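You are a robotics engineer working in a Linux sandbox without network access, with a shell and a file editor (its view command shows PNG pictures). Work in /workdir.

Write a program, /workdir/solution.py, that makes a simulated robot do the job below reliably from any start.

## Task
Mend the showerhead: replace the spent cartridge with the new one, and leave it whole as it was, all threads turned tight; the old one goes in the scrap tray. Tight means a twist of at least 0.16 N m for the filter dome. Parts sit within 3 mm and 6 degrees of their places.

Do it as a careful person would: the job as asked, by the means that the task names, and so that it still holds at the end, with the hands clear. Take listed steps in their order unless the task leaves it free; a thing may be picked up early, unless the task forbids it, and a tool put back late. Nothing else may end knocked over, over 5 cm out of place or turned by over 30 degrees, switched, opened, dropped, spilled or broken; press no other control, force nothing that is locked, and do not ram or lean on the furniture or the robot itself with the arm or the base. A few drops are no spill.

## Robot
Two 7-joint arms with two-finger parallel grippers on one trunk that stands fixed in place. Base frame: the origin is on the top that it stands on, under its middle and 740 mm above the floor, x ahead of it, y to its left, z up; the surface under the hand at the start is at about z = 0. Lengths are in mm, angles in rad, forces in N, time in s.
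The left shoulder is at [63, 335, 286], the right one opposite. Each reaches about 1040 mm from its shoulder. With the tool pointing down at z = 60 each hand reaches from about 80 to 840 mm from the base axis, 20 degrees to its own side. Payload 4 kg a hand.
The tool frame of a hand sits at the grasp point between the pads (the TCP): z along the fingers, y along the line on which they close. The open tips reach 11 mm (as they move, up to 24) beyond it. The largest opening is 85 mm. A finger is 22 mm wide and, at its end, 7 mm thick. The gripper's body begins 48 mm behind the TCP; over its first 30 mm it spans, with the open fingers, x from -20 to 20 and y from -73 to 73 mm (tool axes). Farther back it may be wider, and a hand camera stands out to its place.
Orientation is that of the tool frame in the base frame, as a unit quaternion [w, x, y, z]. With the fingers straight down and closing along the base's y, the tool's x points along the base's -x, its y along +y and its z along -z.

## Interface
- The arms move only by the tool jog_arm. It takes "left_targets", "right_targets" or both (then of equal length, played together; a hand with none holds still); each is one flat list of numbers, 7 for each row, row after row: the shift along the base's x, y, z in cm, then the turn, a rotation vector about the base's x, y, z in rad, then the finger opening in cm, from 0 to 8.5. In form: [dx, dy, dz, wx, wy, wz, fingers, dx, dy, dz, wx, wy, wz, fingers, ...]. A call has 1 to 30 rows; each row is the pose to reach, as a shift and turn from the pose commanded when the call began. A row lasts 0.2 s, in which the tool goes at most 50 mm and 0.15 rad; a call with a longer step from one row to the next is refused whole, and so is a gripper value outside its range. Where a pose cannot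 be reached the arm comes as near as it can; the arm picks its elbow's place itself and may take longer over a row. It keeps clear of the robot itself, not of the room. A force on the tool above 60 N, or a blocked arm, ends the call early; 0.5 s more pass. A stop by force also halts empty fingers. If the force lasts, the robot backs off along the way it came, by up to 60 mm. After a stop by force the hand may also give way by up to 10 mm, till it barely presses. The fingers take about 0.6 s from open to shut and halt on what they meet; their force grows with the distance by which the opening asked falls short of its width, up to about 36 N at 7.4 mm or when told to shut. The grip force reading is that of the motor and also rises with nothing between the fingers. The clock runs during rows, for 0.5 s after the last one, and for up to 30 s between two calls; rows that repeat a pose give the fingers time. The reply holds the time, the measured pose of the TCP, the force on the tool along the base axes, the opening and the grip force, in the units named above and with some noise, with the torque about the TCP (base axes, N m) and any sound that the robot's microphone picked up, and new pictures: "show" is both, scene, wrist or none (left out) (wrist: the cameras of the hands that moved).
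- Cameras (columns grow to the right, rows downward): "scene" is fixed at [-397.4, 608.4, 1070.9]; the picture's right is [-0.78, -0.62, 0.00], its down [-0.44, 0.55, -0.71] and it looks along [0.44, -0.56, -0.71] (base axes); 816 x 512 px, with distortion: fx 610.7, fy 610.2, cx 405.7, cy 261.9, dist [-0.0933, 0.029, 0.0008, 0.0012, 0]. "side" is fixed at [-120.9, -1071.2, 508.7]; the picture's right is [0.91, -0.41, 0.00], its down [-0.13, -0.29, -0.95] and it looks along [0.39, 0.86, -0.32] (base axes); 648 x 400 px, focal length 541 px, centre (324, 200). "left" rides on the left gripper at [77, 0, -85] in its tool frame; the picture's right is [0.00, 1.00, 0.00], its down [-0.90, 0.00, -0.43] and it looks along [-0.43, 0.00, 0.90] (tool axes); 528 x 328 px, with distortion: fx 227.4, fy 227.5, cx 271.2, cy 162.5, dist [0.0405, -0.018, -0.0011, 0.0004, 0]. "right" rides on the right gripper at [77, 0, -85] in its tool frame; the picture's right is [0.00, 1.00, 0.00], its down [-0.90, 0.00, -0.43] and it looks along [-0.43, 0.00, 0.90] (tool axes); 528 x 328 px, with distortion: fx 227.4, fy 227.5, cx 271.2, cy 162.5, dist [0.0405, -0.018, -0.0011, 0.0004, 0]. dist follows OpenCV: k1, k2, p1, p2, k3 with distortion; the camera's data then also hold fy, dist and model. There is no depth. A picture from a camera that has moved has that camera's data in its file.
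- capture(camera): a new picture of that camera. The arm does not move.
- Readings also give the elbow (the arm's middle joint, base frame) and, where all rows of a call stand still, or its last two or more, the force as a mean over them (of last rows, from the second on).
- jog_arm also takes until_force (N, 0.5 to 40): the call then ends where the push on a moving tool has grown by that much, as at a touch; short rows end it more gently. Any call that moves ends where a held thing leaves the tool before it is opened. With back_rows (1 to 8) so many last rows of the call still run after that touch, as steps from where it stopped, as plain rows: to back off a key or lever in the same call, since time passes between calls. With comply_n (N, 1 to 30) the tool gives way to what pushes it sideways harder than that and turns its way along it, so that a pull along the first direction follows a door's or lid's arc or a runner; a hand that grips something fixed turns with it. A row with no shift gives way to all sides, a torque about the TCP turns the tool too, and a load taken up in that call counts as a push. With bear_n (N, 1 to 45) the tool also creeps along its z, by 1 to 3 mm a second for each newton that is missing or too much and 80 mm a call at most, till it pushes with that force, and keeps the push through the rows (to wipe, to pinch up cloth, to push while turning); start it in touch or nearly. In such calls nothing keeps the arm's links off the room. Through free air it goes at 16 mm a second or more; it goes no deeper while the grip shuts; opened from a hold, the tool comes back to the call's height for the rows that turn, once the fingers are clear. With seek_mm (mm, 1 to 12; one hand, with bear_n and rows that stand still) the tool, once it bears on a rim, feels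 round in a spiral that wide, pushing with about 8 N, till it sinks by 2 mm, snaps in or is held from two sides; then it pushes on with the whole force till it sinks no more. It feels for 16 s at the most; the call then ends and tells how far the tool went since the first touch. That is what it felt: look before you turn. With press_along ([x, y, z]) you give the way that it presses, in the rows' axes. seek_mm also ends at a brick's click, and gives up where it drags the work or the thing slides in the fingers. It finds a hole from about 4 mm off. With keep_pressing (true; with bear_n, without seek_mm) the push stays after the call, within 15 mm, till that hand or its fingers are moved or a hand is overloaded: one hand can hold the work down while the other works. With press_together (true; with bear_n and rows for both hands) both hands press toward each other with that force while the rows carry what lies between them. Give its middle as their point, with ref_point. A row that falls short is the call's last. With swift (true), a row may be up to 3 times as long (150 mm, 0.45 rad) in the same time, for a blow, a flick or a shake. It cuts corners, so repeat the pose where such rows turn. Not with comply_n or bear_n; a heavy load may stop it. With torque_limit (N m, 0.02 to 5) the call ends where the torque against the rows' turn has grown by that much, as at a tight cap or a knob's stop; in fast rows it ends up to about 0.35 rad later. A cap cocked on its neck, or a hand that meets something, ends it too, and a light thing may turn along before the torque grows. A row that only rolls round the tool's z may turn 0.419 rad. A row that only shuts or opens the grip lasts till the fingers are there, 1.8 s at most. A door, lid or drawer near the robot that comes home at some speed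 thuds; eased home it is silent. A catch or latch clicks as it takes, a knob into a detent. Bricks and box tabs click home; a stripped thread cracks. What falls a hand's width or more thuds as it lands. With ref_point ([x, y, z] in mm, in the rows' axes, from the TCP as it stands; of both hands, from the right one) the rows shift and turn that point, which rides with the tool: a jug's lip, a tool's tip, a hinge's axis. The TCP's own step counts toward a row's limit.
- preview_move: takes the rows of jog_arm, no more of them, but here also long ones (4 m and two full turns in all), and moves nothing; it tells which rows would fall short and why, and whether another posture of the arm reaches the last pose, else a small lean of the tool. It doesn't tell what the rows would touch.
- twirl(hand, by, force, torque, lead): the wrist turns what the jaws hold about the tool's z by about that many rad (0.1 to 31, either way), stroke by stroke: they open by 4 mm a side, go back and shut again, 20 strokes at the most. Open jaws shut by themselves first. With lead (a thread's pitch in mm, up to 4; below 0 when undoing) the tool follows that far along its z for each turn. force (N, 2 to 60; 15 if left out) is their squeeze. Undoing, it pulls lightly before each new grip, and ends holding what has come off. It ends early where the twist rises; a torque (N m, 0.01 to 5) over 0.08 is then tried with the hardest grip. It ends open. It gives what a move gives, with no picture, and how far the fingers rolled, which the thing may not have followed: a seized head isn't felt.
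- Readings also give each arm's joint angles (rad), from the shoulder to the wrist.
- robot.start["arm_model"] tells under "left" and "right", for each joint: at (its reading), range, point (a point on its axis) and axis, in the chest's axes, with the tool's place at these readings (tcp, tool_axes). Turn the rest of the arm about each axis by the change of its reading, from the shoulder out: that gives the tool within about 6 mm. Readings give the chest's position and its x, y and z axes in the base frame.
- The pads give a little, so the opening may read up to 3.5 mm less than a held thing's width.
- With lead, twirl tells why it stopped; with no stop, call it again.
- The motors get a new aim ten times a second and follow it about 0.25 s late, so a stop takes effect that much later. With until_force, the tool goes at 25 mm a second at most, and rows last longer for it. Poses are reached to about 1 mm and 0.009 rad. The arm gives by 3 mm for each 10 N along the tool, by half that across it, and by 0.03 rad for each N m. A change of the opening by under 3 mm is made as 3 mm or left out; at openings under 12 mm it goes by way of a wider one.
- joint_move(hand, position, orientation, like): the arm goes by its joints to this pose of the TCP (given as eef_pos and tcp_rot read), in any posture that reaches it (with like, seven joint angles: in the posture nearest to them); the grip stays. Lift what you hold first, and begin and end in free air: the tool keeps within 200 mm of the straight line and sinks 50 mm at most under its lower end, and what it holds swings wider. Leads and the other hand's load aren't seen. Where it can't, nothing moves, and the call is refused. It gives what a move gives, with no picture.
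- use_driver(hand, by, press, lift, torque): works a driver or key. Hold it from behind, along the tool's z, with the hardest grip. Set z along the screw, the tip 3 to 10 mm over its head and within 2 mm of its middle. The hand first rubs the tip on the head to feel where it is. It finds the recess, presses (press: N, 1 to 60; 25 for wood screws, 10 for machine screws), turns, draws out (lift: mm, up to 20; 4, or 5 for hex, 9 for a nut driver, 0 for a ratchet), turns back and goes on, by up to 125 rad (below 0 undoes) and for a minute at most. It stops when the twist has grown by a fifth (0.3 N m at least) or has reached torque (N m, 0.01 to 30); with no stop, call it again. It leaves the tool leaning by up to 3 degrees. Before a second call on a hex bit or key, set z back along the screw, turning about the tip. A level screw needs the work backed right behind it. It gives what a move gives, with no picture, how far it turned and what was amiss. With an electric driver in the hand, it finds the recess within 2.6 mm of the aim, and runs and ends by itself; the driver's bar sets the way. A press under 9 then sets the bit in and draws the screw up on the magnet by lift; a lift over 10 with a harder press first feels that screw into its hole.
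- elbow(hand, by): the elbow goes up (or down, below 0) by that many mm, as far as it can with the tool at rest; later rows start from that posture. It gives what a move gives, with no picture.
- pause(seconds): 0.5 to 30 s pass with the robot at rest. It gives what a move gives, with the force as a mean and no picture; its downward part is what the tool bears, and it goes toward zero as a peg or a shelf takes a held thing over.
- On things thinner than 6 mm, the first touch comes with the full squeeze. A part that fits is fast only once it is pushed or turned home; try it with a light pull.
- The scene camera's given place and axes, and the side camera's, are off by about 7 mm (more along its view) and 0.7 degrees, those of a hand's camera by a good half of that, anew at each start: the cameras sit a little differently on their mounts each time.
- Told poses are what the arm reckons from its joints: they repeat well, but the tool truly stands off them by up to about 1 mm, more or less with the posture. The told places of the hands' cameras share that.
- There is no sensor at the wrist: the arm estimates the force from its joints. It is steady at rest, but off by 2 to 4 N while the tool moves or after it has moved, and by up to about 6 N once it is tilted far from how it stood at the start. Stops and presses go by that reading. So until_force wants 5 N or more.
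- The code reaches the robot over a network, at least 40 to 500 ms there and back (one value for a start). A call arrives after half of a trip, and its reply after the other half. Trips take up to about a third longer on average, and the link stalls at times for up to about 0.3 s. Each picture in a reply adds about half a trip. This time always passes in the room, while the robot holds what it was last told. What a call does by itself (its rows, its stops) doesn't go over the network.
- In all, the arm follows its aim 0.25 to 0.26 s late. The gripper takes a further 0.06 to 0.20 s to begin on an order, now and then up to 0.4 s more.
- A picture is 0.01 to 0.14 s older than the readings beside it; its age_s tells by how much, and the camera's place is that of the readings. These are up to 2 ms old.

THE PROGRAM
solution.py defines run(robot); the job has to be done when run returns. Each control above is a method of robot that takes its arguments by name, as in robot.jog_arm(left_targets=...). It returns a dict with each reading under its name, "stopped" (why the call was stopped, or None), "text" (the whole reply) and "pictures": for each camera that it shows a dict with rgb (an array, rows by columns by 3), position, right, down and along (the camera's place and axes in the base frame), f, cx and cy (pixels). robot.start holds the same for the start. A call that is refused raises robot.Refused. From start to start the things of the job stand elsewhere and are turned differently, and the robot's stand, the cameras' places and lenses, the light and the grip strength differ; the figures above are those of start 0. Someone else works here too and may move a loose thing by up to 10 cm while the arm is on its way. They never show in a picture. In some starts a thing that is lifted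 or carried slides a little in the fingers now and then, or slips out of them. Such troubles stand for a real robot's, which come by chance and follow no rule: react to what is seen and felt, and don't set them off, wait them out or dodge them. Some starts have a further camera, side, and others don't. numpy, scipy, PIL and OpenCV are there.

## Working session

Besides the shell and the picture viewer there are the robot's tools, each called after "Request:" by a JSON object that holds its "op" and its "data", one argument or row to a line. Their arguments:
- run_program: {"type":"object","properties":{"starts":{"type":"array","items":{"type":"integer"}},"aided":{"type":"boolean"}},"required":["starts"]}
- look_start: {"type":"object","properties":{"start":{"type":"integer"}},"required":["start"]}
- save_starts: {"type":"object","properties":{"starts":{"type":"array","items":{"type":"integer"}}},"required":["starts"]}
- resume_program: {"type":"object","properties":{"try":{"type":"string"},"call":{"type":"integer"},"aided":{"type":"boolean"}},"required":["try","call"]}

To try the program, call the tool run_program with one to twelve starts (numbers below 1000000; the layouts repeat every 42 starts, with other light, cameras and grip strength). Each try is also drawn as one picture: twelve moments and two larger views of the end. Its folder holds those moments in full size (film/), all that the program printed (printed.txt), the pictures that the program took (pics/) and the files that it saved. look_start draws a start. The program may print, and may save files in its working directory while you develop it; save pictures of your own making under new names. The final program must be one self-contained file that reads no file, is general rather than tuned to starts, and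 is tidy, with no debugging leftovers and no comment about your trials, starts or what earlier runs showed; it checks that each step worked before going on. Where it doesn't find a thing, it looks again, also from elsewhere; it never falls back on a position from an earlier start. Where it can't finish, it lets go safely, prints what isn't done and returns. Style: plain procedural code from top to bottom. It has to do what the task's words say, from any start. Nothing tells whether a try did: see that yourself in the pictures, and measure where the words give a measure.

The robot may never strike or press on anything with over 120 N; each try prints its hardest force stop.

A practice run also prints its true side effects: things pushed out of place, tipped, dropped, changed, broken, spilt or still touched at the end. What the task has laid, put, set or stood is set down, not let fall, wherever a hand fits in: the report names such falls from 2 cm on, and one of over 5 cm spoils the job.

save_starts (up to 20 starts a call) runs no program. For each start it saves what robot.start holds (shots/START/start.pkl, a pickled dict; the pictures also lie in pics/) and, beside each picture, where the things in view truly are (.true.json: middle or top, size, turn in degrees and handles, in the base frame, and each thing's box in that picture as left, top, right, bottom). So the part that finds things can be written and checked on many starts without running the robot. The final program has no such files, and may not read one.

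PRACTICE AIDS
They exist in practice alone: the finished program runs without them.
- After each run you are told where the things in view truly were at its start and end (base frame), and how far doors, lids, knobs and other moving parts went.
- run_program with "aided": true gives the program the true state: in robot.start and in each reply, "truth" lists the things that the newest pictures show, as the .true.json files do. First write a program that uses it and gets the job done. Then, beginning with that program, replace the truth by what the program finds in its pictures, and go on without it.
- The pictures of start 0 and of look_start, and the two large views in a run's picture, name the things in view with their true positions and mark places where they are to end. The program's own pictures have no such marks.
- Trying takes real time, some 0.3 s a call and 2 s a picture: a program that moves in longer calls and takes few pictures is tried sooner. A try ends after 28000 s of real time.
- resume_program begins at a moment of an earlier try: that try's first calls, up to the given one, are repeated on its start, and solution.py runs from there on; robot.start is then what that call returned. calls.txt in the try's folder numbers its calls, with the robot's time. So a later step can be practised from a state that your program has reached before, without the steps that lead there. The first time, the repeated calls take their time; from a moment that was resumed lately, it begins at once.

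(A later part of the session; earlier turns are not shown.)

```bash
cd /workdir && cp src/core.py src/core_v6.py && sed -n 900,1330p src/core.py
```

```text
    stances, costs = stances[np.isfinite(costs)], costs[np.isfinite(costs)]
    if len(stances):
        for margin, penalty in ((4, np.inf), (12, 2), (25, 1)):
            costs = costs + np.where(least_height(stances, shape, margin, ignore) > stances[:, 2], penalty, 0)
        costs += 0.15 * abs(stances[:, 3] - stance_of(hand)[3])
        costs += sum(3 * (abs(stances - old) < [8, 8, 8, 0.4, 0.1]).all(1) for owner, old in now.tried if owner == hand)
        if now.holder:
            costs += crowding(hand, stances, stance_of(now.holder)[None])[:, 0]
    return [(costs[index], stances[index]) for index in np.argsort(costs) if np.isfinite(costs[index])]


def first_workable(hand, choices, rise):
    """The first of the ranked stances that the hand can come down to from `rise` above.

    A held part is carried over tall things only if no low way leads to any of them.
    """
    tried, high_ways = [], []
    for _, stance in choices:
        if len(tried) < 12 and all(apart(stance, old) > 30 or abs(stance[3] - old[3]) > 0.4 for old in tried):
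            tried.append(stance)
            make_way_for(hand)
            path = route(hand, stance + rise * UP)
            if path is not None and previews_well({hand: [*path, stance]}):
                if not now.held or path[:, 2].max() < TALL - 50:
                    return stance
                high_ways.append(stance)
    return high_ways[0] if high_ways else None


def span_for(name):
    """The opening with which the fingers come down round a thing."""
    return WIDE if name in now.askew else THINGS[name].girth + 22


def hover_for(name, goal):
    """How far above its place at the goal a carried part clears everything there."""
    thing = THINGS[name]
    walls = {'body': thing.entry - thing.seat, 'tray': THINGS['tray'].height - TRAY_FLOOR, 'table': 0}
    return walls[goal] + thing.slide + 8


def hold_for(name, place, stance):
    """How a part at `place` sits in a hand that closes on it in `stance`."""
    thing, axes = THINGS[name], attitude(stance)
    rims = points_of(name, place, drum(thing.radius, 0, thing.height))
    return SimpleNamespace(name=name, lean=stance[4], tilt=place[4], leeway=thing.slide,
                           middle=(place[:3] - stance[:3]) @ axes, rims=(rims - stance[:3]) @ axes)


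def grasps(hand, name, headings, lean):
    """Ranked stances for taking a thing where it is, and how far above them the hand looks first."""
    thing, place = THINGS[name], place_of(name)
    along = thing.pinch if place[4] == 0 else min(thing.pinch, thing.height / 2)
    pinch = points_of(name, place, np.array([0, 0, along]))
    floor = THINGS['body'].height if name in now.stack else place[2] - half_height(name, place[4])
    pinch[2] = max(pinch[2], floor + 3 + 8 * np.cos(lean) + 11 * abs(np.sin(lean)), top_of(name) - 57)
    stances = aimed(hand, [pinch], headings, lean, np.array([0, 0, fingertip(thing.girth) - 8]))
    rise = max(top_of(name) + 33 - stances[0, 2], 45)
    shape = hand_shape(span_for(name))
    return ranked(hand, stances, rise, shape, [name, 'body'] if name in now.stack else [name]), rise


def braces(name):
    """Ways for one hand to hold the body by its collar while the other pulls a part off it, the best first."""
    options = []
    bearings = [np.arctan2(*now.places[thing][[1, 0]]) for thing in ('tray', 'body')]
    for hand in HANDS:
        pulls = [take for lean in LEANS[:5] for take in grasps(other_than(hand), name, HEADINGS, lean)[0]]
        blocks_tray = side(hand) * (bearings[0] - bearings[1]) > 0
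        for lean in (0.85, 0.95, -0.9, -1.2) if pulls else ():
            holds, rise = grasps(hand, 'body', HEADINGS, lean)
            if holds:
                costs = crowding(other_than(hand), *(np.array([stance for _, stance in each]) for each in (pulls, holds)))
                costs += [[cost + 1.5 * blocks_tray] for cost, _ in pulls]
                options += [SimpleNamespace(cost=cost + column.min(), hand=hand, stance=stance, rise=rise,
                                            pull=pulls[column.argmin()][1])
                            for (cost, stance), column in zip(holds, costs.T) if np.isfinite(column.min())]
    return sorted(options, key=lambda option: option.cost)


def releases(hand, hold, pitch, targets, goal):
    """Ranked stances for putting a held part, pitched by so much, on a target (x, y, floor, cost)."""
    tilt = abs(hold.tilt - abs(pitch))
    middles = [resting(hold.name, target, target[2] + 0.5, tilt=tilt) for target in targets]
    stances = aimed(hand, middles, HEADINGS, hold.lean + pitch, hold.middle)
    shape = hand_shape(THINGS[hold.name].girth + 16, SimpleNamespace(rims=hold.rims, leeway=-1))
    ignore = [hold.name, 'body'] if goal == 'body' else [hold.name]
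    costs = np.repeat(np.array(targets)[:, 3], len(HEADINGS))
    return ranked(hand, stances, hover_for(hold.name, goal), shape, ignore, costs)


def free_spots(name, taker):
    """Targets on the open table from which the hand `taker` can take a part again, the best first."""
    spots = GROUND[::4, ::4].reshape(-1, 3)
    radius, body = THINGS[name].radius, now.places['body']
    spots = spots[on_map(now.to_edge, spots) > radius + 20]
    room = np.minimum(gaps(spots, obstacles([name])).min(1), on_map(now.to_unknown, spots)) - radius
    strain = np.max([posture(taker, np.c_[spots[:, :2], np.full(len(spots), z), azimuth(taker, spots),
                                          np.zeros(len(spots))])[1] for z in (25, 140)], axis=0)
    lanes = [(*body[:2], *now.places[end][:2], 20, 0) for end in ('new', 'tray') if end != name]
    ways = np.linspace(place_of(name)[:3], spots, 12)[2:]
    costs = (strain + apart(spots, body) / 90 + 6 * ramp(-room, -85, -25)
             + 3 * ramp(-on_map(now.to_edge, spots), -120, -40)
             + 4 * ramp(-on_map(now.to_unknown, ways).min(0), -70, -20)
             + 2 * ('spent' in now.stack and name != 'spent') * ramp(-apart(spots, body), -200, -150)
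             + 1.5 * ramp(-gaps(spots, np.array(lanes)).min(1), -radius - 50, -radius))
    costs[(room < 25) | (apart(spots, now.places['tray']) < 75)] = np.inf
    chosen = []
    for index in np.argsort(costs)[:np.isfinite(costs).sum()]:
        if len(chosen) < 60 and all(apart(spots[index], other) > 45 for other in chosen):
            chosen.append(np.r_[spots[index], costs[index]])
    return chosen


def targets_at(name, goal):
    if goal == 'body':
        return [np.r_[now.places['body'][:2], THINGS[name].seat, 0]]
    if goal == 'tray':
        points = points_of('tray', now.places['tray'], box((0, -25, 25), (0,), (TRAY_FLOOR,)))
        return list(np.c_[points, (0, 0.5, 0.5)])
    taker = now.worker
    if name == 'spent':
        taker = min(HANDS, key=lambda hand: abs(apart(now.places['tray'], now.shoulder[hand]) - 400))
    return free_spots(name, taker)


def leads_out(hand, name, grasp, goal, other_at=None):
    """Whether a part that is pulled off the showerhead can be carried to the goal, past the arm that holds the body."""
    hold, start = hold_for(name, place_of(name), grasp), grasp + hover_for(name, 'body') * UP
    targets = targets_at(name, goal)
    puts = targets and releases(hand, hold, 0, targets, goal)
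    return any(route(hand, put + hover_for(name, goal) * UP, other_at, start, hold) is not None for _, put in puts[:4])


def styles(name, goal):
    """The ways to take and turn a part, as (hands, headings, lean, pitch, cost)."""
    heading, tilt = place_of(name)[3:]
    hands = [hand for hand in HANDS if hand != now.holder]
    if goal == 'body' or (name in now.stack and name not in now.askew and not now.holder):
        return [([now.worker], HEADINGS, 0, 0, 0)] if tilt == 0 else []
    if tilt == 0:
        return [(hands, HEADINGS, lean, 0, 0) for lean in LEANS]
    ways = [(hands, [heading, heading + np.pi], lean, 0, 0 if goal == 'tray' else 50) for lean in LEANS]
    for lean in (0.45, 0.6, 0.8):
        ways.append((hands, [heading] if tilt < 2 else HEADINGS, lean, -QUARTER, 0))
        ways.append((hands, [heading + np.pi] if tilt < 2 else HEADINGS, lean - QUARTER, QUARTER, 0))
    return ways


def plan_move(name, goal):
    """A hand, a grasp and a pitch with which a part can be taken to the goal in one go, or None."""
    targets, moves = targets_at(name, goal), []
    for hands, headings, lean, pitch, cost in styles(name, goal) if targets else []:
        for hand in hands:
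            takes, rise = grasps(hand, name, headings, lean)
            puts = takes and releases(hand, hold_for(name, place_of(name), takes[0][1]), pitch, targets, goal)
            if puts:
                moves.append((cost + takes[0][0] + puts[0][0] + 1.5 * (hand != now.worker),
                              hand, takes, rise, puts, pitch))
    for _, hand, takes, rise, puts, pitch in sorted(moves, key=lambda move: move[0])[:8]:
        grasp = first_workable(hand, takes, rise)
        if grasp is None or (now.holder and not leads_out(hand, name, grasp, goal)):
            continue
        if first_workable(hand, puts, hover_for(name, goal)) is not None:
            return SimpleNamespace(hand=hand, grasp=grasp, rise=rise, pitch=pitch, goal=goal)
    return None


# ---------------------------------------------------------------- finding things

def survey():
    """Look all round from a high spot for each hand; learn the cameras, the table and what is on it."""
    for hand in HANDS:
        now.visited |= apart(GROUND, stance_of(hand)) < 50
        rise_to(hand, HIGH)
    views = []
    for hand in HANDS:
        start = stance_of(hand)
        spot = np.r_[max(start[0] - 130, 270), start[1], HIGH, 0, 0]
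        spot[3] = azimuth(hand, spot)
        now.visited |= apart(GROUND, spot) < 140
        roll = np.r_[0, 0, 0, np.copysign(2.1, start[3] - spot[3]), 0]
        glide(hand, [spot + roll])
        own = [snapshot(hand)]
        glide(hand, [spot])
        mind_elbow(hand)
        own.append(snapshot(hand))
        glide(hand, [spot - roll])
        own.append(snapshot(hand))
        now.tone[hand] = table_tone([view.picture for view in own])
        now.mount[hand] = pad_mount(own)
        views += [develop(view) for view in own]
    for view in views:
        chart(view)
    for name in ('tray', 'body', 'new'):
        value, place = recognise(views, name, True)
        now.places[name] = place if value >= 0.5 else resting(name, now.places.get('body', (200, 0)))
        if value < 0.5:
            lose(name)
    for view in views:
        chart(view)


def look_at(spot, distance, wanted, turn_round=False):
    """Bring a hand to this distance from a spot on the table and observe; None if neither hand gets there."""
    for hand in sorted(HANDS, key=lambda hand: hand in now.parked):
        stances = np.concatenate([aimed(hand, [(*spot[:2], 0)], HEADINGS, lean, np.array([0, 0, distance]))
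                                  for lean in (0, -0.4, 0.4, -0.7)])
        alike = 4 * turn_round * (np.cos(stances[:, 3] - stance_of(hand)[3]) > 0)
        stance = first_workable(hand, ranked(hand, stances, 0, hand_shape(WIDE), costs=alike), 0)
        if stance is not None:
            now.opening[hand] = WIDE
            now.tried.append((hand, stance))
            travel(hand, stance)
            return observe(hand, wanted)
    return None


def shows_seated(view, name):
    """Whether a view shows a part sitting squarely in the showerhead. Notes how far a cartridge stands proud."""
    thing, body = THINGS[name], now.places['body']
    radii, z = {'dome': ([4], 83), 'cap': ([18.5, 19.3, 20], 14)}.get(name, ([14], 56))
    colour = view.darkness > 0.6 if name == 'dome' else view.colour[thing.colour]
    fits = []
    for proud in range(0, 33, 4) if name in ('new', 'spent') else [0]:
        place = resting(name, body, thing.seat + proud)
        exact = pinpoint(view, name, place)
        if exact is not None and apart(exact, place) < 4.5:
            top = points_of(name, exact, np.array([circle(radius, z) for radius in radii]))
            snug = abs(ring_misses(view.camera, name, exact, ring_edge(view, name, exact, 2))) < 0.7
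            if (sample(colour, project(view.camera, top)).max(0).mean() > 0.4
                    and (name in now.stack or snug.mean() > 0.75)):
                fits.append((snug.sum() - 4 * apart(exact, place), proud))
    if fits:
        now.proud[name] = max(fits)[1] if max(fits)[1] > 4 else 0
    return bool(fits)


def may_sit(name):
    """Whether the showerhead is ready to take this part."""
    return now.stack == {'spent': [], 'new': [], 'cap': now.stack[:1], 'dome': now.stack[:2]}.get(name)


def spotted(name, spots, distance):
    """Look for a lost thing from above these spots. Tells whether it was seen, on the table or in its seat."""
    for index, spot in enumerate(spots[on_map(now.to_wall, spots) > 0]):
        view = look_at(spot, distance, name, turn_round=index > 0)
        if view and name in now.lost and may_sit(name) and 'body' in view.seen and shows_seated(view, name):
            now.stack.append(name)
            now.lost.remove(name)
        if name not in now.lost:
            return True
    return False


def search(name):
    """Look for a lost thing from above where it last was, and then farther and farther round.

    A part that was over the showerhead and shows nowhere near it is next felt for on top of it.
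    """
    last = now.places[name][:3] * [1, 1, 0]
    if spotted(name, np.array([last, last]), 210) or spotted(name, last + circle(180, 0, 4), 260):
        return
    if may_sit(name) and apart(last, now.places['body']) < 80 and now.felt_for.count(name) < 3:
        now.felt_for.append(name)
        count_askew(name)
    elif not spotted(name, last + circle(400, 0, 8), 260):
        raise Impasse(f'the {name} is nowhere to be seen')


def inspect():
    """Look down on the showerhead, to make sure of its place and of the loose part on top of it."""
    view = look_at(now.places['body'], 210, 'body')
    if view is None or 'body' not in view.seen:
        lose('body')
        return
    now.in_doubt = False
    if now.stack and not now.askew and now.still_to_undo <= 0 and not shows_seated(view, now.stack[-1]):
        lose(now.stack[-1])


# ---------------------------------------------------------------- taking and putting

def close_on(hand, name):
    set_fingers(hand, THINGS[name].girth - 9)
    excess = width(hand) - THINGS[name].girth
    if excess < -4 or (excess > 4 and name not in now.askew):
        if name in now.askew or name not in now.stack:
            refute(name)
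        raise Mishap(f'the fingers did not close on the {name}')


def come_down(hand, stance, name):
    """Lower the open hand round a thing, in two stages so that the second mends the first."""
    if any(glide(hand, [stage], step=5, touch=10) for stage in (stance + 12 * UP, stance)) and name not in now.askew:
        raise Mishap(f'the hand met something on its way down to the {name}')


def look_before(name, hand, stance, rise):
    """Hover over a planned stance and look. Returns the stance corrected, or None if it is to be planned anew."""
    anchor = 'body' if name in now.stack else name
    planned = place_of(name).copy()
    travel(hand, stance + rise * UP)
    view = observe(hand, anchor)
    if anchor not in view.seen:
        lose(anchor)
        return None
    if name in now.stack and name not in now.askew and not shows_seated(view, name):
        lose(name)
        return None
    change = place_of(name) - planned
    if np.linalg.norm(change[:3]) > 8 or change[4] or abs(wrapped(change[3])) * planned[4] > 0.25:
        return None
    return stance + np.r_[change[:3], 0, 0]


def close_round(name, hand, grasp, rise):
    """Look, come down and close on a thing. Returns its place, or None if the grasp is to be planned anew."""
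    anchor = 'body' if name in now.stack else name
    now.opening[hand] = span_for(name)
    grasp = look_before(name, hand, grasp, rise)
    if grasp is None:
        return None
    place = place_of(name).copy()
    now.tried.append((hand, grasp))
    come_down(hand, grasp, name)
    if anchor not in observe(hand).seen or apart(place_of(name), place) > 7:
        raise Mishap(f'the {name} is no longer between the fingers')
    close_on(hand, name)
    return place


def take(name, move):
    """Carry out a planned grasp. Tells whether the part is in the hand; if not, it is to be planned anew."""
    hand = move.hand
    place = close_round(name, hand, move.grasp, move.rise)
    if place is None:
        return False
    start = stance_of(hand)
    now.held = hold_for(name, place, start)
    now.held.hand, now.held.pitch = hand, move.pitch
    now.held.rims[:, 1] -= now.held.middle[1]
    now.held.middle[1] = 0
    if name not in now.stack:
        glide(hand, [start + hover_for(name, 'table') * UP], step=12)
        return True
    clear = start + (hover_for(name, 'body') - now.proud.get(name, 0)) * UP
    unstack(name)
    if not now.holder:
        lift_off(start)
    glide(hand, [clear], step=4 if now.holder else 20)
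    return True


def lift_off(start):
    """Begin to lift the gripped part off the showerhead, making sure that the body stays down."""
    hand, name, body = now.held.hand, now.held.name, now.places['body']
    for rise in (12, 20):
        glide(hand, [start + rise * UP], step=6)
        exact = pinpoint(develop(snapshot(hand)), 'body', body)
        if exact is None or apart(exact, body) > 3.5:
            glide(hand, [start - 2 * UP], step=2, touch=6)
            now.held = None
            now.stack.append(name)
            now.stuck.add(name)
            raise Mishap(f'the body came up with the {name}')
    now.places['body'] = exact


def plan_brace(name, goal):
    """The best of the braces that both hands can take up, and from which the part can be carried off; or None."""
    for brace in braces(name)[:30]:
        hand, puller = brace.hand, other_than(brace.hand)
        make_way_for(hand)
        lead, follow = route(hand, brace.stance + brace.rise * UP), route(puller, brace.pull + 70 * UP, brace.stance)
        if lead is None or follow is None:
            continue
        if (previews_well({hand: [*lead, brace.stance], puller: [*follow, brace.pull]})
                and any(leads_out(puller, name, brace.pull, end, brace.stance) for end in (goal, 'table'))):
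            return brace
    return None


def hold_body(name, goal):
    """Grip the body's collar with one hand, so that the other can pull a part off. Tells whether there was a way."""
    brace = plan_brace(name, goal)
    if brace:
        now.tried.append((brace.hand, brace.stance))
        now.opening[brace.hand] = span_for('body')
        travel(brace.hand, brace.stance + brace.rise * UP)
        come_down(brace.hand, brace.stance, 'body')
        close_on(brace.hand, 'body')
        now.holder = brace.hand
    return brace is not None


def release_body():
    if now.holder:
        hand = now.holder
        set_fingers(hand, span_for('body'))
        now.holder = None
        make_way_for(hand)
        rise_to(hand, 170)


def let_go():
    """Open the fingers and rise clear of the part."""
    hand, name, middle = now.held.hand, now.held.name, held_place()
    stance, tilt = stance_of(hand), abs(now.held.tilt - abs(now.held.pitch))
    axis = attitude(stance) @ (now.held.rims[24:] - now.held.rims[:24]).mean(0)
    now.places[name] = resting(name, middle, TRAY_FLOOR * in_tray(middle), np.arctan2(axis[1], axis[0]) * (tilt > 0), tilt)
    now.held = None
    set_fingers(hand, width(hand) + 16)
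    glide(hand, [np.r_[stance[:2], max(top_of(name) + 33, stance[2] + 45), stance[3:]]], step=20)
    set_fingers(hand, WIDE)


def carry_over(goal):
    """Carry the held part over its goal, looking again on arrival; returns the stance that puts it there."""
    hand, name = now.held.hand, now.held.name
    rise = hover_for(name, goal)
    for _ in range(4):
        targets = targets_at(name, goal)
        release = first_workable(hand, targets and releases(hand, now.held, now.held.pitch, targets, goal), rise)
        if release is None:
            break
        before = now.places.get(goal, release).copy()
        travel(hand, release + rise * UP)
        view = observe(hand, goal)
        if goal in now.lost or (goal == 'body' and goal not in view.seen):
            break
```

```bash
cd /workdir && sed -n 1330,1751p src/core.py
```

```text
            break
        shift = now.places.get(goal, release)[:2] - before[:2]
        floor = least_height(release[None], hand_shape(width(hand), now.held), 2, [goal] if goal == 'body' else [])
        if floor[0] < release[2] + now.held.leeway + 2 and np.linalg.norm(shift) < 8:
            now.tried.append((hand, release))
            return release + np.r_[shift, 0, 0, 0]
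    raise Mishap(f'found no way to put the {name} on the {goal}')


def set_down(goal):
    """Stand the held part on the table or in the tray."""
    hand, name = now.held.hand, now.held.name
    release = carry_over(goal)
    if not glide(hand, [release - 30 * UP], step=3, touch=6):
        raise Mishap(f'the {name} did not come to rest')
    if stance_of(hand)[2] > release[2] + now.held.leeway + 2:
        raise Mishap(f'the {name} came down on something')
    let_go()
    if name not in observe(hand, name).seen:
        lose(name)


def insert():
    """Lower the held part into its seat in the showerhead, feeling for the way in if it catches."""
    hand, name = now.held.hand, now.held.name
    release, depth = carry_over('body'), THINGS[name].entry - THINGS[name].seat

    def short():
        return stance_of(hand)[2] - release[2]

    for above in (depth + 12, depth + 4):
        if glide(hand, [release + above * UP], step=4, touch=6):
            break
    exact = pinpoint(develop(snapshot(hand)), 'body', now.places['body'])
    if exact is None or apart(exact, now.places['body']) > 2.5:
        raise Mishap('the body is no longer under the hand')
    if not glide(hand, [release - 7 * UP], step=3, touch=6):
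        raise Mishap(f'the {name} finds no seat')
    if name == 'new':
        stand_still(hand, 12, bear_n=14)
    if short() > (3 if name == 'cap' else depth - 8):
        stand_still(hand, 3, bear_n=14 if name == 'new' else 8, seek_mm=5)
    if short() > depth - 3:
        raise Mishap(f'the {name} does not go into its seat')
    now.stack.append(name)
    let_go()
    view = observe(hand, 'body')
    if 'body' not in view.seen or not shows_seated(view, name):
        raise Mishap(f'the {name} is not seen to sit in its seat')


def once_opened(plan, *arguments):
    """Plan for the spent cartridge as if the parts above it were off already."""
    stack, now.stack = now.stack, ['spent']
    try:
        return plan('spent', *arguments)
    finally:
        now.stack = stack


def awkwardness():
    """How hard it is for the hands to do what is left to do on the showerhead where it stands."""
    cost = min(turning_room(hand)[2] for hand in HANDS)
    if np.isfinite(cost) and 'spent' in now.stack:
        options = once_opened(braces)
        cost += options[0].cost + 8 / len(options) if options else np.inf
    return cost


def shift_body():
    """Slide the showerhead a little way along the table, to where the hands have more room."""
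    home, options = now.places['body'].copy(), []
    now.cramped.append(home.copy())
    for shift in np.concatenate([circle(distance, 0, 12 + distance // 10) for distance in (45, 90, 150, 220)]):
        line = home[:3] + np.outer(np.linspace(0, 1, 12), shift)
        room = np.minimum(gaps(line, obstacles(['body'])).min(1), on_map(now.to_edge, line)) - THINGS['body'].radius
        if room[1:].min() >= min(room[0], 8) and room[-1] > 12 and apart(line[-1], now.cramped).min() > 35:
            now.places['body'] = home + np.r_[shift, 0, 0]
            cost = min(awkwardness(), 50) + np.linalg.norm(shift) / 40 + 3 * ramp(-room[-1], -80, -12)
            options.append((cost, shift))
    now.places['body'] = home
    for _, shift in sorted(options, key=lambda option: option[0]) if len(now.cramped) < 10 else []:
        slide = np.outer(np.linspace(0, 1, 8), np.r_[shift, 0, 0])
        for lean, hand in [(lean, hand) for lean in (0, -0.4, 0.4, -0.8, 0.8) for hand in HANDS]:
            takes, rise = grasps(hand, 'body', HEADINGS, lean)
            takes = [(cost, stance) for cost, stance in takes
                     if np.isfinite(posture(hand, np.r_[stance + slide, stance + slide + rise * UP])[1]).all()
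                     and (least_height(stance + slide, hand_shape(span_for('body')), 4, ['body']) <= stance[2]).all()]
            grasp = first_workable(hand, takes, rise)
            if grasp is not None:
                if close_round('body', hand, grasp, rise) is not None:
                    glide(hand, [stance_of(hand) + slide[-1]], step=8)
                    now.places['body'] = now.places['body'] + slide[-1]
                    set_fingers(hand, span_for('body'))
                    glide(hand, [stance_of(hand) + rise * UP], step=20)
                return
    raise Impasse('the hands have no room to work on the showerhead')


def make_room():
    """Before the showerhead is opened, see that the hands have room for all the work on it."""
    for hand in HANDS:
        park(hand)
    if np.isfinite(awkwardness()) and once_opened(plan_brace, 'tray'):
        now.secured.add('body')
    else:
        shift_body()


def press_home():
    """Push the new cartridge down with the shut fingertips, until its height shows it seated."""
    choose_worker()
    hand = now.worker
    stance = first_workable(hand, *grasps(hand, 'new', HEADINGS, 0))
    if stance is None:
        shift_body()
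        return
    now.opening[hand] = WIDE
    stance = look_before('new', hand, stance, 50)
    if stance is None:
        return
    home = np.r_[stance[:2], THINGS['new'].seat + THINGS['new'].height + fingertip(0), stance[3:]]
    set_fingers(hand, 0)
    if not glide(hand, [home - 5 * UP], step=3, touch=6):
        raise Mishap('the new cartridge is not under the fingertips')
    for push in (25, 45, 45):
        stand_still(hand, 12, bear_n=push)
        if abs(stance_of(hand)[2] - home[2]) <= 2:
            now.secured.add('new')
            now.proud.pop('new', 0)
            act('jog_arm', **rows_to(hand, stance_of(hand) + np.outer([15, 30, 45], UP)))
            return
    count_askew('new')
    raise Mishap('the new cartridge does not go home')


def bring(name, goal):
    """Make one move of a part toward its goal: 'table', 'tray' or 'body'."""
    if name == 'dome' and name in now.stack and (now.still_to_undo > 0 or name in now.stuck):
        unscrew()
    choose_worker()
    fast = name in now.stack and name not in now.askew and (name == 'spent' or name in now.stuck)
    move = None
    if not fast or hold_body(name, goal):
        move = plan_move(name, goal) or (plan_move(name, 'table') if goal != 'table' else None)
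    if move and take(name, move):
        if move.goal == 'body':
            insert()
        else:
            set_down(move.goal)
    release_body()
    if move is None and (name in now.stack or apart(now.places[name], now.places['body']) < 150):
        shift_body()
    elif move is None:
        lose(name)
        raise Mishap(f'no hand can take the {name} where it is')


# ---------------------------------------------------------------- the dome's thread

def turning_room(hand):
    """The middle stance and half the angle of the widest clear turn of a hand round the dome, and its cost."""
    body = now.places['body']
    rolls = np.arange(-2.4, 2.41, 0.1)
    stances = np.array([(*body[:2], 135 - PALM, azimuth(hand, body) + roll, 0) for roll in rolls])
    strain = np.maximum(posture(hand, stances)[1], posture(hand, stances + 90 * UP)[1])
    clear = np.isfinite(strain) & (least_height(stances, hand_shape(76), 8, ['body']) < stances[:, 2])
    halves = np.minimum(ndimage.distance_transform_edt(np.r_[0, clear, 0])[1:-1] - 1, 15) * 0.1
    costs = np.where(halves >= 0.2, strain + 2 / np.maximum(halves, 0.1), np.inf)
    best = costs.argmin()
    return stances[best], halves[best], costs[best]


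def choose_worker():
    """Settle on the hand that works upright over the showerhead, and measure its camera's mount."""
    if now.worker is None or np.isinf(turning_room(now.worker)[2]):
        now.worker = min(HANDS, key=lambda hand: turning_room(hand)[2])
    hand = now.worker
    if hand in now.measured and np.isfinite(turning_room(hand)[2]):
        return
    views = []
    for share, rise in ((0, 80), (-1, 80), (1, 80), (0, 170)):
        middle, half, cost = turning_room(hand)
        if np.isinf(cost):
            shift_body()
            raise Mishap('no hand could stand upright over the showerhead')
        stance = middle + [0, 0, rise, share * half, 0]
        if share or rise == 80 or np.isfinite(posture(hand, stance[None])[1][0]):
            make_way_for(hand)
            now.opening[hand] = WIDE
            travel(hand, stance)
            views.append(observe(hand, 'body'))
            if 'body' not in views[-1].seen:
                raise Mishap('the body is not where it was')
    rings = [('body', 0)] + [('dome', 52)] * (now.tight_top is None)
    if not fit_mount(views, rings):
        raise Mishap('the views of the body do not agree')
    now.measured.add(hand)


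def straddle():
    """Bring the open working hand over the dome; returns the headings between which it can turn there."""
    choose_worker()
    hand = now.worker
    make_way_for(hand)
    middle, half, _ = turning_room(hand)
    now.opening[hand] = 76
    travel(hand, middle + 80 * UP)
    if 'body' not in observe(hand, 'body').seen or apart(now.places['body'], middle) > 8:
        raise Mishap('the body is not where it was')
    middle[:2] = now.places['body'][:2]
    ends = []
    for sign in (-1, 1):
        for turn in np.arange(half, -half, -0.3):
            end = middle + [0, 0, 0, sign * turn, 0]
            if previews_well({hand: [end + 80 * UP, end]}):
                ends.append(end[3])
                break
    if len(ends) < 2 or ends[1] - ends[0] < 0.3:
        shift_body()
        raise Mishap('there was no room to turn the dome')
    return ends


def roll_to(hand, heading, rate, **options):
    """Turn the hand about its own axis; returns why it stopped early, if it did."""
    turn = heading - stance_of(hand)[3]
    count = min(int(abs(turn) / rate) + 1, 30)
    rows = [[0, 0, 0, 0, 0, turn * row / count, now.opening[hand] / 10] for row in range(1, count + 1)]
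    return act('jog_arm', **{hand + '_targets': np.ravel(rows).tolist()}, **options)


def grip_dome(heading):
    """Rest the palm on the dome with this heading and close on it; returns the height of its top."""
    hand = now.worker
    mind_elbow(hand)
    roll_to(hand, heading, 0.4)
    over = np.r_[now.places['body'][:2], 135 - PALM, heading, 0]
    if stance_of(hand)[2] > over[2] + 30:
        come_down(hand, over + 18 * UP, 'dome')
    if not glide(hand, [over - 5 * UP], step=3, touch=6):
        raise Mishap('the dome is not under the palm')
    top = stance_of(hand)[2] + PALM
    close_on(hand, 'dome')
    return top


def ungrip_dome():
    """Open the fingers and lift the palm, far enough to take up the give of the pressed arm."""
    hand = now.worker
    now.places['body'][:2] = stance_of(hand)[:2]
    set_fingers(hand, 76)
    act('jog_arm', **rows_to(hand, stance_of(hand) + np.outer([10, 20], UP)))


def unscrew():
    """Turn the dome loose, stroke by stroke, pressing the body on the table meanwhile."""
    low, high = straddle()
    hand, press = now.worker, PRESS
    if 'dome' in now.stuck:
        now.stuck.remove('dome')
        now.still_to_undo = np.pi
    while now.still_to_undo > 0:
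        top = grip_dome(low)
        if now.tight_top is None:
            now.tight_top = top
        by_height = (THREAD_RISE - (top - now.tight_top)) * 2 * np.pi / THREAD_PITCH
        if by_height > now.still_to_undo + 1:
            now.still_to_undo, press = by_height + 1, press + 8
            if press > 45:
                raise Impasse('the dome does not come loose')
        start = stance_of(hand)[3]
        stand_still(hand, 5, bear_n=press, keep_pressing=True)
        roll_to(hand, min(high, low + now.still_to_undo + 0.2), 0.15, bear_n=press)
        turned = stance_of(hand)[3] - start
        ungrip_dome()
        if turned < 0.1:
            raise Mishap('the hand cannot turn the dome')
        now.still_to_undo -= turned


def twist_after(turn):
    """Press on the gripped dome and turn it on a little; returns the twist that then stays in the hand."""
    hand = now.worker
    roll_to(hand, stance_of(hand)[3] - turn, 0.03, bear_n=PRESS + 4, keep_pressing=True)
    act('pause', seconds=0.7)
    return now.reading[hand + '_moment'][2]


def try_seat(low):
    """Turn the gripped dome on by small steps, if it resists; counts the steps that leave a tight twist in it."""
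    slack = twist_after(0)
    twists = [twist_after(0.12) - slack]
    while (max(twists) > TIGHT / 2 and len(twists) < 5 and stance_of(now.worker)[3] > low
           and sum(twist > TIGHT for twist in twists) < 2):
        twists.append(twist_after(0.07) - slack)
    return sum(twist > TIGHT for twist in twists)


def tighten():
    """Screw the dome down to its seat and pull it tight, as its height and the twist show.

    The body slips on the table at about twice the wanted twist, so the thread cannot be overloaded.
    """
    low, high = straddle()
    hand, turned, stopped, proofs = now.worker, 0, False, 0
    while turned < THREAD_TURN + 6:
        gap = grip_dome(high) - now.tight_top
        start = stance_of(hand)[3]
        if gap > THREAD_RISE + 2.5:
            stand_still(hand, 3, bear_n=8, seek_mm=4)
        stand_still(hand, 5, bear_n=PRESS, keep_pressing=True)
        if gap < (1.0 if stopped else 0.4):
            proofs += try_seat(low)
        if proofs >= 2:
            now.secured.add('dome')
            ungrip_dome()
            return
        now.still_to_undo = min(now.still_to_undo + high - low, THREAD_TURN + 1.5)
        stopped = roll_to(hand, low, 0.12, bear_n=PRESS, torque_limit=0.3 if gap < 1.6 else 0.45)
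        turned += max(start - stance_of(hand)[3], 1)
        ungrip_dome()
    if gap < 2.5:
        raise Impasse('the dome does not come tight')
    count_askew('dome')
    raise Mishap('the dome does not take its thread')


# ---------------------------------------------------------------- the job

def recover():
    """After a mishap: put down what is held, open the fingers and rise."""
    for _ in range(2):
        if now.held:
            hand = now.held.hand
            try:
                clear = least_height(stance_of(hand)[None], hand_shape(width(hand), now.held), 2)[0] + 8
                rise_to(hand, min(clear, stance_of(hand)[2] + 90))
                set_down('table')
            except Mishap as trouble:
                print(trouble)
    if now.held:
        hand, name = now.held.hand, now.held.name
        glide(hand, [stance_of(hand) - held_place()[2] * UP], step=3, touch=6)
        let_go()
        lose(name)
    act('pause', seconds=1.5)
    for hand in HANDS:
        if hand not in now.parked and hand != now.holder:
            set_fingers(hand, max(width(hand), now.opening[hand]) + 20)
            rise_to(hand, 200)
    release_body()


def steps_left():
    """What is still to be done, in order, as (words, function, arguments)."""
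    unopened = 'spent' in now.stack
    steps = [] if 'body' in now.secured else [('make room round the showerhead', make_room, ())]
    steps += [(f'take the {name} off', bring, (name, 'table')) for name in reversed(now.stack)
              if name != 'spent' and (unopened or name in now.askew)]
    if unopened or 'spent' in now.lost or not in_tray(now.places['spent']):
        steps.append(('put the spent cartridge in the scrap tray', bring, ('spent', 'tray')))
    finish = {'new': ('press the new cartridge home', press_home, ()), 'dome': ('screw the dome tight', tighten, ())}
    for name in WHOLE:
        if unopened or name in now.askew or name not in now.stack:
            steps.append((f'put the {name} on the showerhead', bring, (name, 'body')))
        if name in finish and name not in now.secured:
            steps.append(finish[name])
    return steps


def work():
    """Do whatever the state of things calls for next, until a last look at the tray shows the job done."""
    shaken = last_look = False
    for _ in range(120):
        try:
            if shaken:
                recover()
                shaken = False
            elif not now.places:
                survey()
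            elif now.lost:
                search('body' if 'body' in now.lost else min(now.lost))
            elif now.in_doubt:
                inspect()
            elif steps_left():
                _, step, arguments = steps_left()[0]
                step(*arguments)
            elif not last_look:
                lose('spent')
                last_look = True
            else:
                return
        except Mishap as trouble:
            print(trouble)
            shaken = now.in_doubt = True
    raise Impasse('too many attempts have failed')


def run(robot):
    start = robot.start
    vars(now).update(
        robot=robot, reading=start, opening=dict.fromkeys(HANDS, WIDE), parked=set(),
        worker=None, holder=None, held=None, tone={}, mount={}, measured=set(),
        shoulder={hand: np.add(start['chest position'], start['arm_model'][hand]['point'][0]) * [1, 1, 0]
                  + [0, 0, start['chest position'][2]] for hand in HANDS},
        places={}, lost=set(), in_doubt=False, stack=['spent', 'cap', 'dome'],
        proud={}, askew=set(), stuck=set(), secured=set(), still_to_undo=THREAD_TURN + 1.5, tight_top=None,
        tried=[], refuted=[], cramped=[], felt_for=[],
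        **{layer: np.zeros(GROUND.shape[:2], bool)
           for layer in ('table', 'open', 'visited', 'top', 'to_unknown', 'to_wall', 'to_edge')})
    try:
        work()
        print('The showerhead is mended.')
    except Impasse as trouble:
        print(f'Stopped: {trouble}. Not done: ' + '; '.join(words for words, _, _ in steps_left()))
    try:
        recover()
        for hand in HANDS:
            park(hand)
    except Mishap as trouble:
        print(trouble)
```

View /workdir/runs/033_start215/film.png

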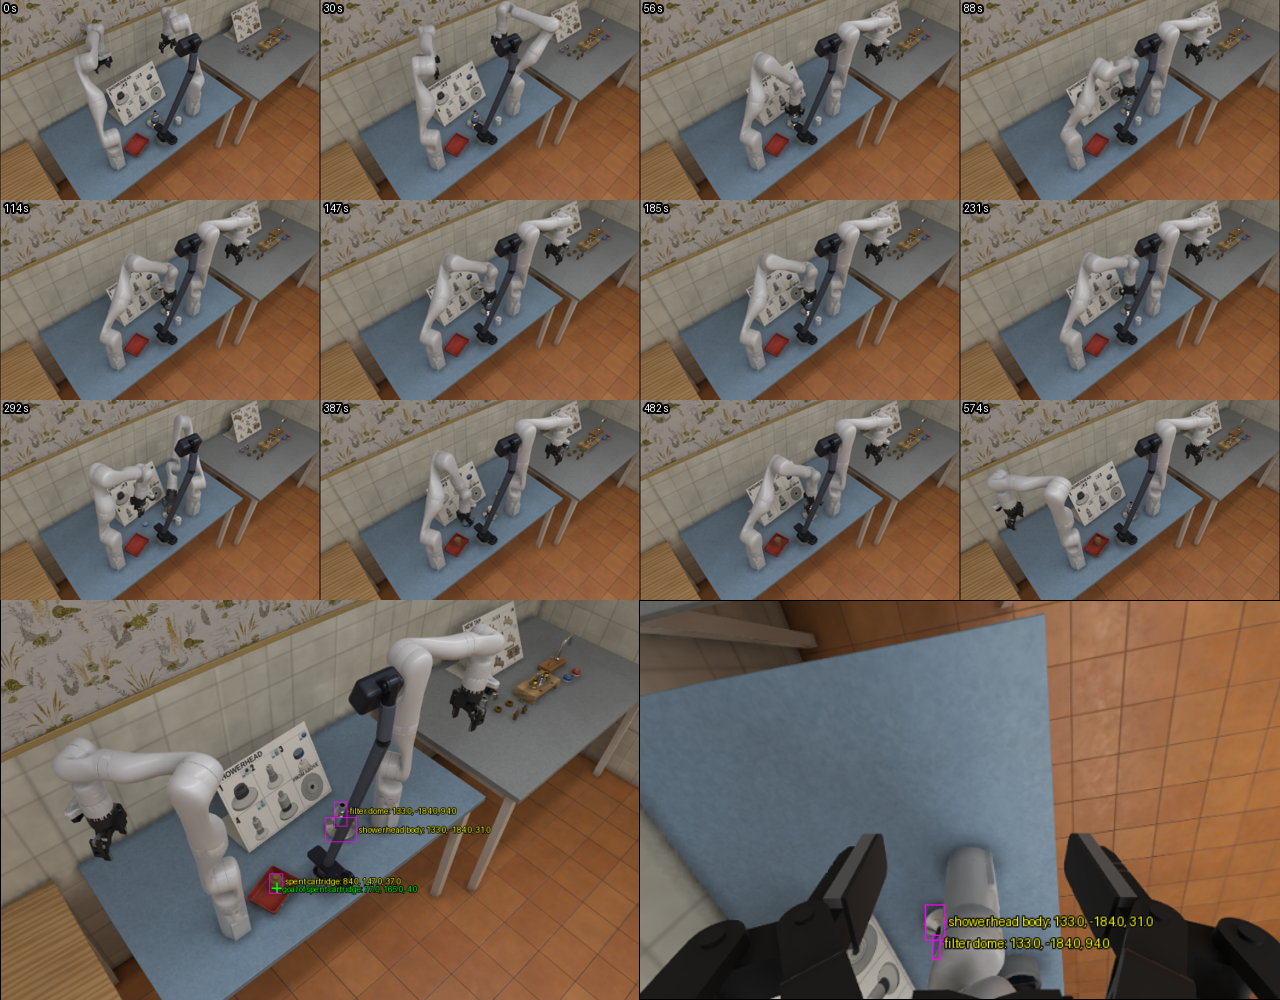

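```bash
cd /workdir && cat t30.py; echo ------; cat off.py; echo -----; cat src/tail.py; cat dev.sh; ls runs | tail -30; df -h . | tail -1
```

```text
from off import *
import os,re
from multiprocessing import Pool
C.stance_of=lambda h: np.array([350,C.side(h)*400,360,0,0.]); C.width=lambda h:85
def one(run):
    d=load(run); out=[]; idx=None; prevshift=False
    for l in open(f'runs/{run}/log.txt'):
        m=re.search(r'OBS#(\d+)',l)
        if m: idx=int(m.group(1))
        if '> shift_body' in l: prevshift=True
        if '< hold_body' in l and not prevshift:
            setup(d['log'][idx],d); now.tried=[]; now.stack=['spent']; now.held=None; now.lost=set()
            try:
                b=C.braces('spent'); a=f"{b[0].cost:.1f}/{len(b)}" if b else 'x'
                for k in('cap','dome'): now.places.pop(k,0)
                b=C.braces('spent'); a+=' bare '+(f"{b[0].cost:.1f}/{len(b)}" if b else 'x')
            except Exception as e: a=repr(e)
            return (l.split('hold_body')[1].split()[0],run[:3],int(run[9:])%42,a)
if __name__=='__main__':
    runs=sorted(r for r in os.listdir('runs') if r[:3] in ('026','029','030','031'))
    res=sorted(x for x in Pool(2).map(one,runs) if x)
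    for i in range(0,len(res),2): print(' | '.join(f'{r[0]:5} {r[1]} L{r[2]:<2} {r[3]:24}' for r in res[i:i+2]))
------
# offline helpers: load core as module, load logs
import sys, pickle, cv2, numpy as np, glob
from types import SimpleNamespace as NS
sys.path.insert(0,'/workdir/src')
import core as C
from core import now
np.set_printoptions(suppress=True, precision=2, linewidth=200)
def load(run):
    p=glob.glob(f'/workdir/runs/{run}/log.pkl')[0]
    d=pickle.load(open(p,'rb'))
    for l in d['log']:
        l['view']['picture']['rgb']=cv2.imdecode(l['view']['picture']['rgb'],-1)
    return d
def setup(l,d=None):
    vars(now).update(holder=None,askew=set(),secured=set(),cramped=[],proud={},stuck=set(),tried=[],refuted=[],parked=set(),measured=set(),still_to_undo=0,tight_top=None,**{k:np.zeros(C.GROUND.shape[:2],bool) for k in('table','open','visited')})
    vars(now).update(pickle.loads(pickle.dumps(l['state'])))
    if d and d['maps']['table'] is not None:
        vars(now).update(d['maps'])
        if 'top' not in d['maps']:
            from scipy import ndimage
            table = ndimage.binary_opening(now.table, C.disc(1)); now.top = ndimage.distance_transform_edt(ndimage.distance_transform_edt(~table) * 5 < 80) * 5 > 75
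    return NS(**l['view'])
def classes(v):
    im=np.zeros(v.clear.shape+(3,),np.float32)
    for k,c in dict(chrome=(120,120,120),white=(135,135,0),blue=(0,60,255),red=(255,0,0),brown=(150,90,0)).items(): im+=v.colour[k][...,None]*np.array(c)
    im[v.table]+=(0,50,0); im[~v.clear]=(60,0,60)
    return np.clip(im,0,255).astype(np.uint8)
def draw(v,names=None,im=None,k=1):
    im=(v.picture['rgb'] if im is None else im).copy()
    if k!=1: im=cv2.resize(im,None,fx=k,fy=k,interpolation=cv2.INTER_CUBIC)
    for n in names or C.accounted_for():
        for piece,_ in C.THINGS[n].pieces:
            px=(C.project(v.camera,C.points_of(n,C.place_of(n),piece))+.5)*k-.5
            cv2.polylines(im,[cv2.convexHull(np.round(np.clip(px,-3000,3000)*16).astype(np.int32))],True,(0,255,0),1,cv2.LINE_AA,4)
    return im
def save(name,ims,cols=2):
    h,w=ims[0].shape[:2]; ims=ims+[np.zeros_like(ims[0])]*(-len(ims)%cols)
    cv2.imwrite(f'/workdir/v/{name}.png',np.vstack([np.hstack(ims[i:i+cols]) for i in range(0,len(ims),cols)])[...,::-1])
def mapim():
    im=np.zeros(now.table.shape+(3,),np.uint8)
    im[now.to_wall>0]=(60,60,60); im[now.to_unknown>0]=(60,60,160); im[now.table&(now.to_unknown>0)]=(160,200,160)
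    for n,p in now.places.items():
        c=np.round((p[:2]-C.GROUND[0,0,:2])/C.CELL).astype(int); cv2.circle(im,(int(c[1]),int(c[0])),int(C.THINGS[n].radius/5),(255,0,0),1)
    return cv2.resize(im[::-1,::-1],None,fx=2,fy=2,interpolation=cv2.INTER_NEAREST)
-----


# ================================================================ development logging only
import pickle as _pk, time as _time, traceback as _tb
np.set_printoptions(suppress=True, precision=2, linewidth=200)
_LOG=[]; _F=None; _LIMIT=1300
_TN={'showerhead body':'body','new cartridge':'new','filter dome':'dome','strainer cap':'cap','spent cartridge':'spent','scrap tray':'tray'}
def _log(*a):
    global _F
    if _F is None: _F=open('log.txt','w')
    print(f"[{now.reading['time_s']:6.1f}]",*a,file=_F,flush=True)
_print=print; _SAID=set()
def print(*a,**k):
    if 'file' in k: return _print(*a,**k)
    _log('PRINT',*a); m=' '.join(map(str,a))
    if m not in _SAID: _SAID.add(m); _print(m[:110])
def _copy_now():
    return _pk.loads(_pk.dumps({k:getattr(now,k,None) for k in ('places','lost','stack','held','mount','tone','worker','shoulder','opening','proud','stuck','tried','refuted','holder','askew','secured','still_to_undo','cramped')}))
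def _eo(hand):
    b=azimuth(hand,wrists(stance_of(hand))); return round((now.reading[hand+'_elbow']-now.shoulder[hand])@[-np.sin(b),np.cos(b),0])
_act0=act
def act(control,**k):
    if now.reading['time_s']>_LIMIT: raise RuntimeError('dev time limit')
    try: return _act0(control,**k)
    finally:
        r=now.reading; h=k.get('hand') or ('left' if 'left_targets' in k else 'right' if 'right_targets' in k else now.worker or 'left')
        n=len(k.get(h+'_targets',[]))//7
        ex=[l for l in r['text'].split('\n') if not l.startswith(('left_','right_','time_s','chest','head pan','stopped','stops so far')) and 'joints allow' not in l]
        _log(' ',control[:4],h[0],n,{a:b for a,b in k.items() if a not in('hand','position','orientation','like') and 'targets' not in a} or '',stance_of(h),'w',r[h+'_gripper_width'],'F',r[h+'_ft_force'],'Mz',r[h+'_moment'][2],'e',_eo(h),(r['stopped'] or '')[:70],*[e[:130] for e in ex])
def snapshot(hand):
    r=now.robot.capture(camera=hand)
    v=SimpleNamespace(hand=hand, picture=r['pictures'][hand], tool=tool_pose(hand), opening=width(hand))
    now._truth={_TN[t['name']]:t for t in r.get('truth',[]) if t['name'] in _TN}
    _LOG.append(dict(view=dict(vars(v)),truth=now._truth,state=_copy_now(),time=now.reading['time_s']))
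    return v
def _errs(names):
    o=[]
    for n in names:
        p=place_of(n); t=now._truth.get(n)
        o.append(f"{n}{p.round(1).tolist()}"+(f" err{(p[:2]-t['centre'][:2]).round(1).tolist()} tilt{t['tilt']}" if t else ''))
    return ' '.join(o)
_obs0=observe
def observe(hand,wanted=None):
    t=_time.process_time(); v=_obs0(hand,wanted); _LOG[-1]['wanted']=wanted
    _log(f'OBS#{len(_LOG)-1}',hand[0],wanted,_errs(sorted(v.seen)),'lost',now.lost or '','stack',now.stack,f'{_time.process_time()-t:.1f}s')
    return v
def _trace(name,show=lambda r:r):
    f=globals()[name]
    def g(*a,**k):
        _log('>',name,*[x for x in a if isinstance(x,(str,float))]); t=_time.process_time()
        r=f(*a,**k); _log('<',name,show(r),f'{_time.process_time()-t:.1f}s'); return r
    globals()[name]=g
for _n in ('plan_move','take','insert','set_down','search','recover','unscrew','tighten','straddle','park','hold_body','plan_brace','make_room','release_body','inspect','count_askew','lose','press_home','shows_seated','shift_body','twist_after'): _trace(_n)
_trace('fit_mount',lambda r:(r,now.mount[now.worker][:3],np.degrees(now.mount[now.worker][3:]),now.places['body']))
_trace('pad_mount'); _trace('survey',lambda r:({n:p.round(1).tolist() for n,p in now.places.items()},now.lost))
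_prev0=previews_well
def previews_well(paths):
    class _R:
        Refused=now.robot.Refused
        def preview_move(self,**k):
            self.text='refused'; r=robot.preview_move(**k); self.text=r['text']; return r
    robot=now.robot; now.robot=spy=_R()
    try: r=_prev0(paths)
    finally: now.robot=robot
    if not r: _log('  preview failed',{h:p[-1].round(2).tolist() for h,p in paths.items()},spy.text[:260].replace('\n',' | '))
    return r
_run0=run
def run(robot):
    try: _run0(robot)
    except Exception: _log(_tb.format_exc()); raise
    finally:
        for l in _LOG: l['view']['picture']=dict(l['view']['picture'],rgb=cv2.imencode('.png',l['view']['picture']['rgb'])[1])
        _pk.dump(dict(log=_LOG,maps={k:getattr(now,k,None) for k in('table','open','to_unknown','to_wall','to_edge','top','visited')}),open('log.pkl','wb'))
cat src/core.py src/tail.py $1 > solution.py
031_start174
031_start175
031_start176
031_start177
031_start178
031_start179
032_start130
032_start131
032_start163
032_start170
032_start173
032_start176
032_start177
032_start180
032_start186
032_start191
032_start193
032_start200
033_start210
033_start211
033_start212
033_start213
033_start214
033_start215
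033_start216
033_start217
033_start218
033_start219
033_start220
033_start221
/dev/vda        252G  3.8G   78G   5% /
```

```bash
cd /workdir && cat ctx.sh; for r in runs/*start155 runs/*start176; do echo $r; sh ctx.sh $(basename $r) "met something" 6 1 2>/dev/null | cut -c1-220 | head -24; done
```

```text
# ctx.sh run pattern before after [width]
n=$(grep -n "$2" runs/$1/log.txt | head -1 | cut -d: -f1)
sed -n "$((n-$3)),$((n+$4))p" runs/$1/log.txt | grep -v "park\|release_body\|> shows" | sed -e 's/  */ /g' -e 's/np.float64//g' -e "s/'until_force'/u/" -e 's/, 0.0, 0.0\]/]/g' -e 's/namespace//' | cut -c1-${5:-190}
runs/030_start155
[ 258.0] jog_ r 18 [240. 46.3 133.9 1.05 -0.29] w 63.1 F [-0.9, 0.2, -0.2] Mz 0.02 e -70 
[ 258.0] OBS#23 r body body[243.4, 49.2, 31.0] err[-0.6, -0.8] tilt0 lost stack ['spent'] 0.0s
[ 258.0] < shows_seated True 0.1s
[ 260.7] jog_ r 7 {u: 10} [242.3 44.1 102. 1.05 -0.31] w 63.1 F [-2.2, 1.7, -1.1] Mz 0.0 e -58 
[ 262.4] jog_ r 3 {u: 10} [242.8 45.6 95.4 1.04 -0.3 ] w 63.6 F [-3.1, -0.8, 1.0] Mz -0.14 e -60 stopped in row 3 (right hand): the force on the tool changed by as muc
[ 262.4] PRINT the hand met something on its way down to the spent
[ 262.4] > recover
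runs/031_start176
runs/032_start176
[ 267.8] jog_ r 20 [177.3 -33.2 134.1 0.79 -0.3 ] w 63.2 F [-0.3, 0.6, 1.6] Mz 0.04 e 47 
[ 267.8] OBS#23 r body body[180.3, -29.5, 31.0] err[-0.7, -0.5] tilt0 lost stack ['spent'] 0.0s
[ 267.8] < shows_seated True 0.1s
[ 270.4] jog_ r 7 {u: 10} [177.4 -32.4 101.6 0.78 -0.3 ] w 63.2 F [-0.6, 0.1, 2.0] Mz 0.16 e 47 
[ 272.0] jog_ r 3 {u: 10} [177.2 -32.4 93.9 0.79 -0.3 ] w 63.2 F [-1.2, -1.5, 2.0] Mz -0.04 e 46 stopped in row 3 (right hand): the force on the tool changed by as muc
[ 272.0] PRINT the hand met something on its way down to the spent
[ 272.0] > recover
```

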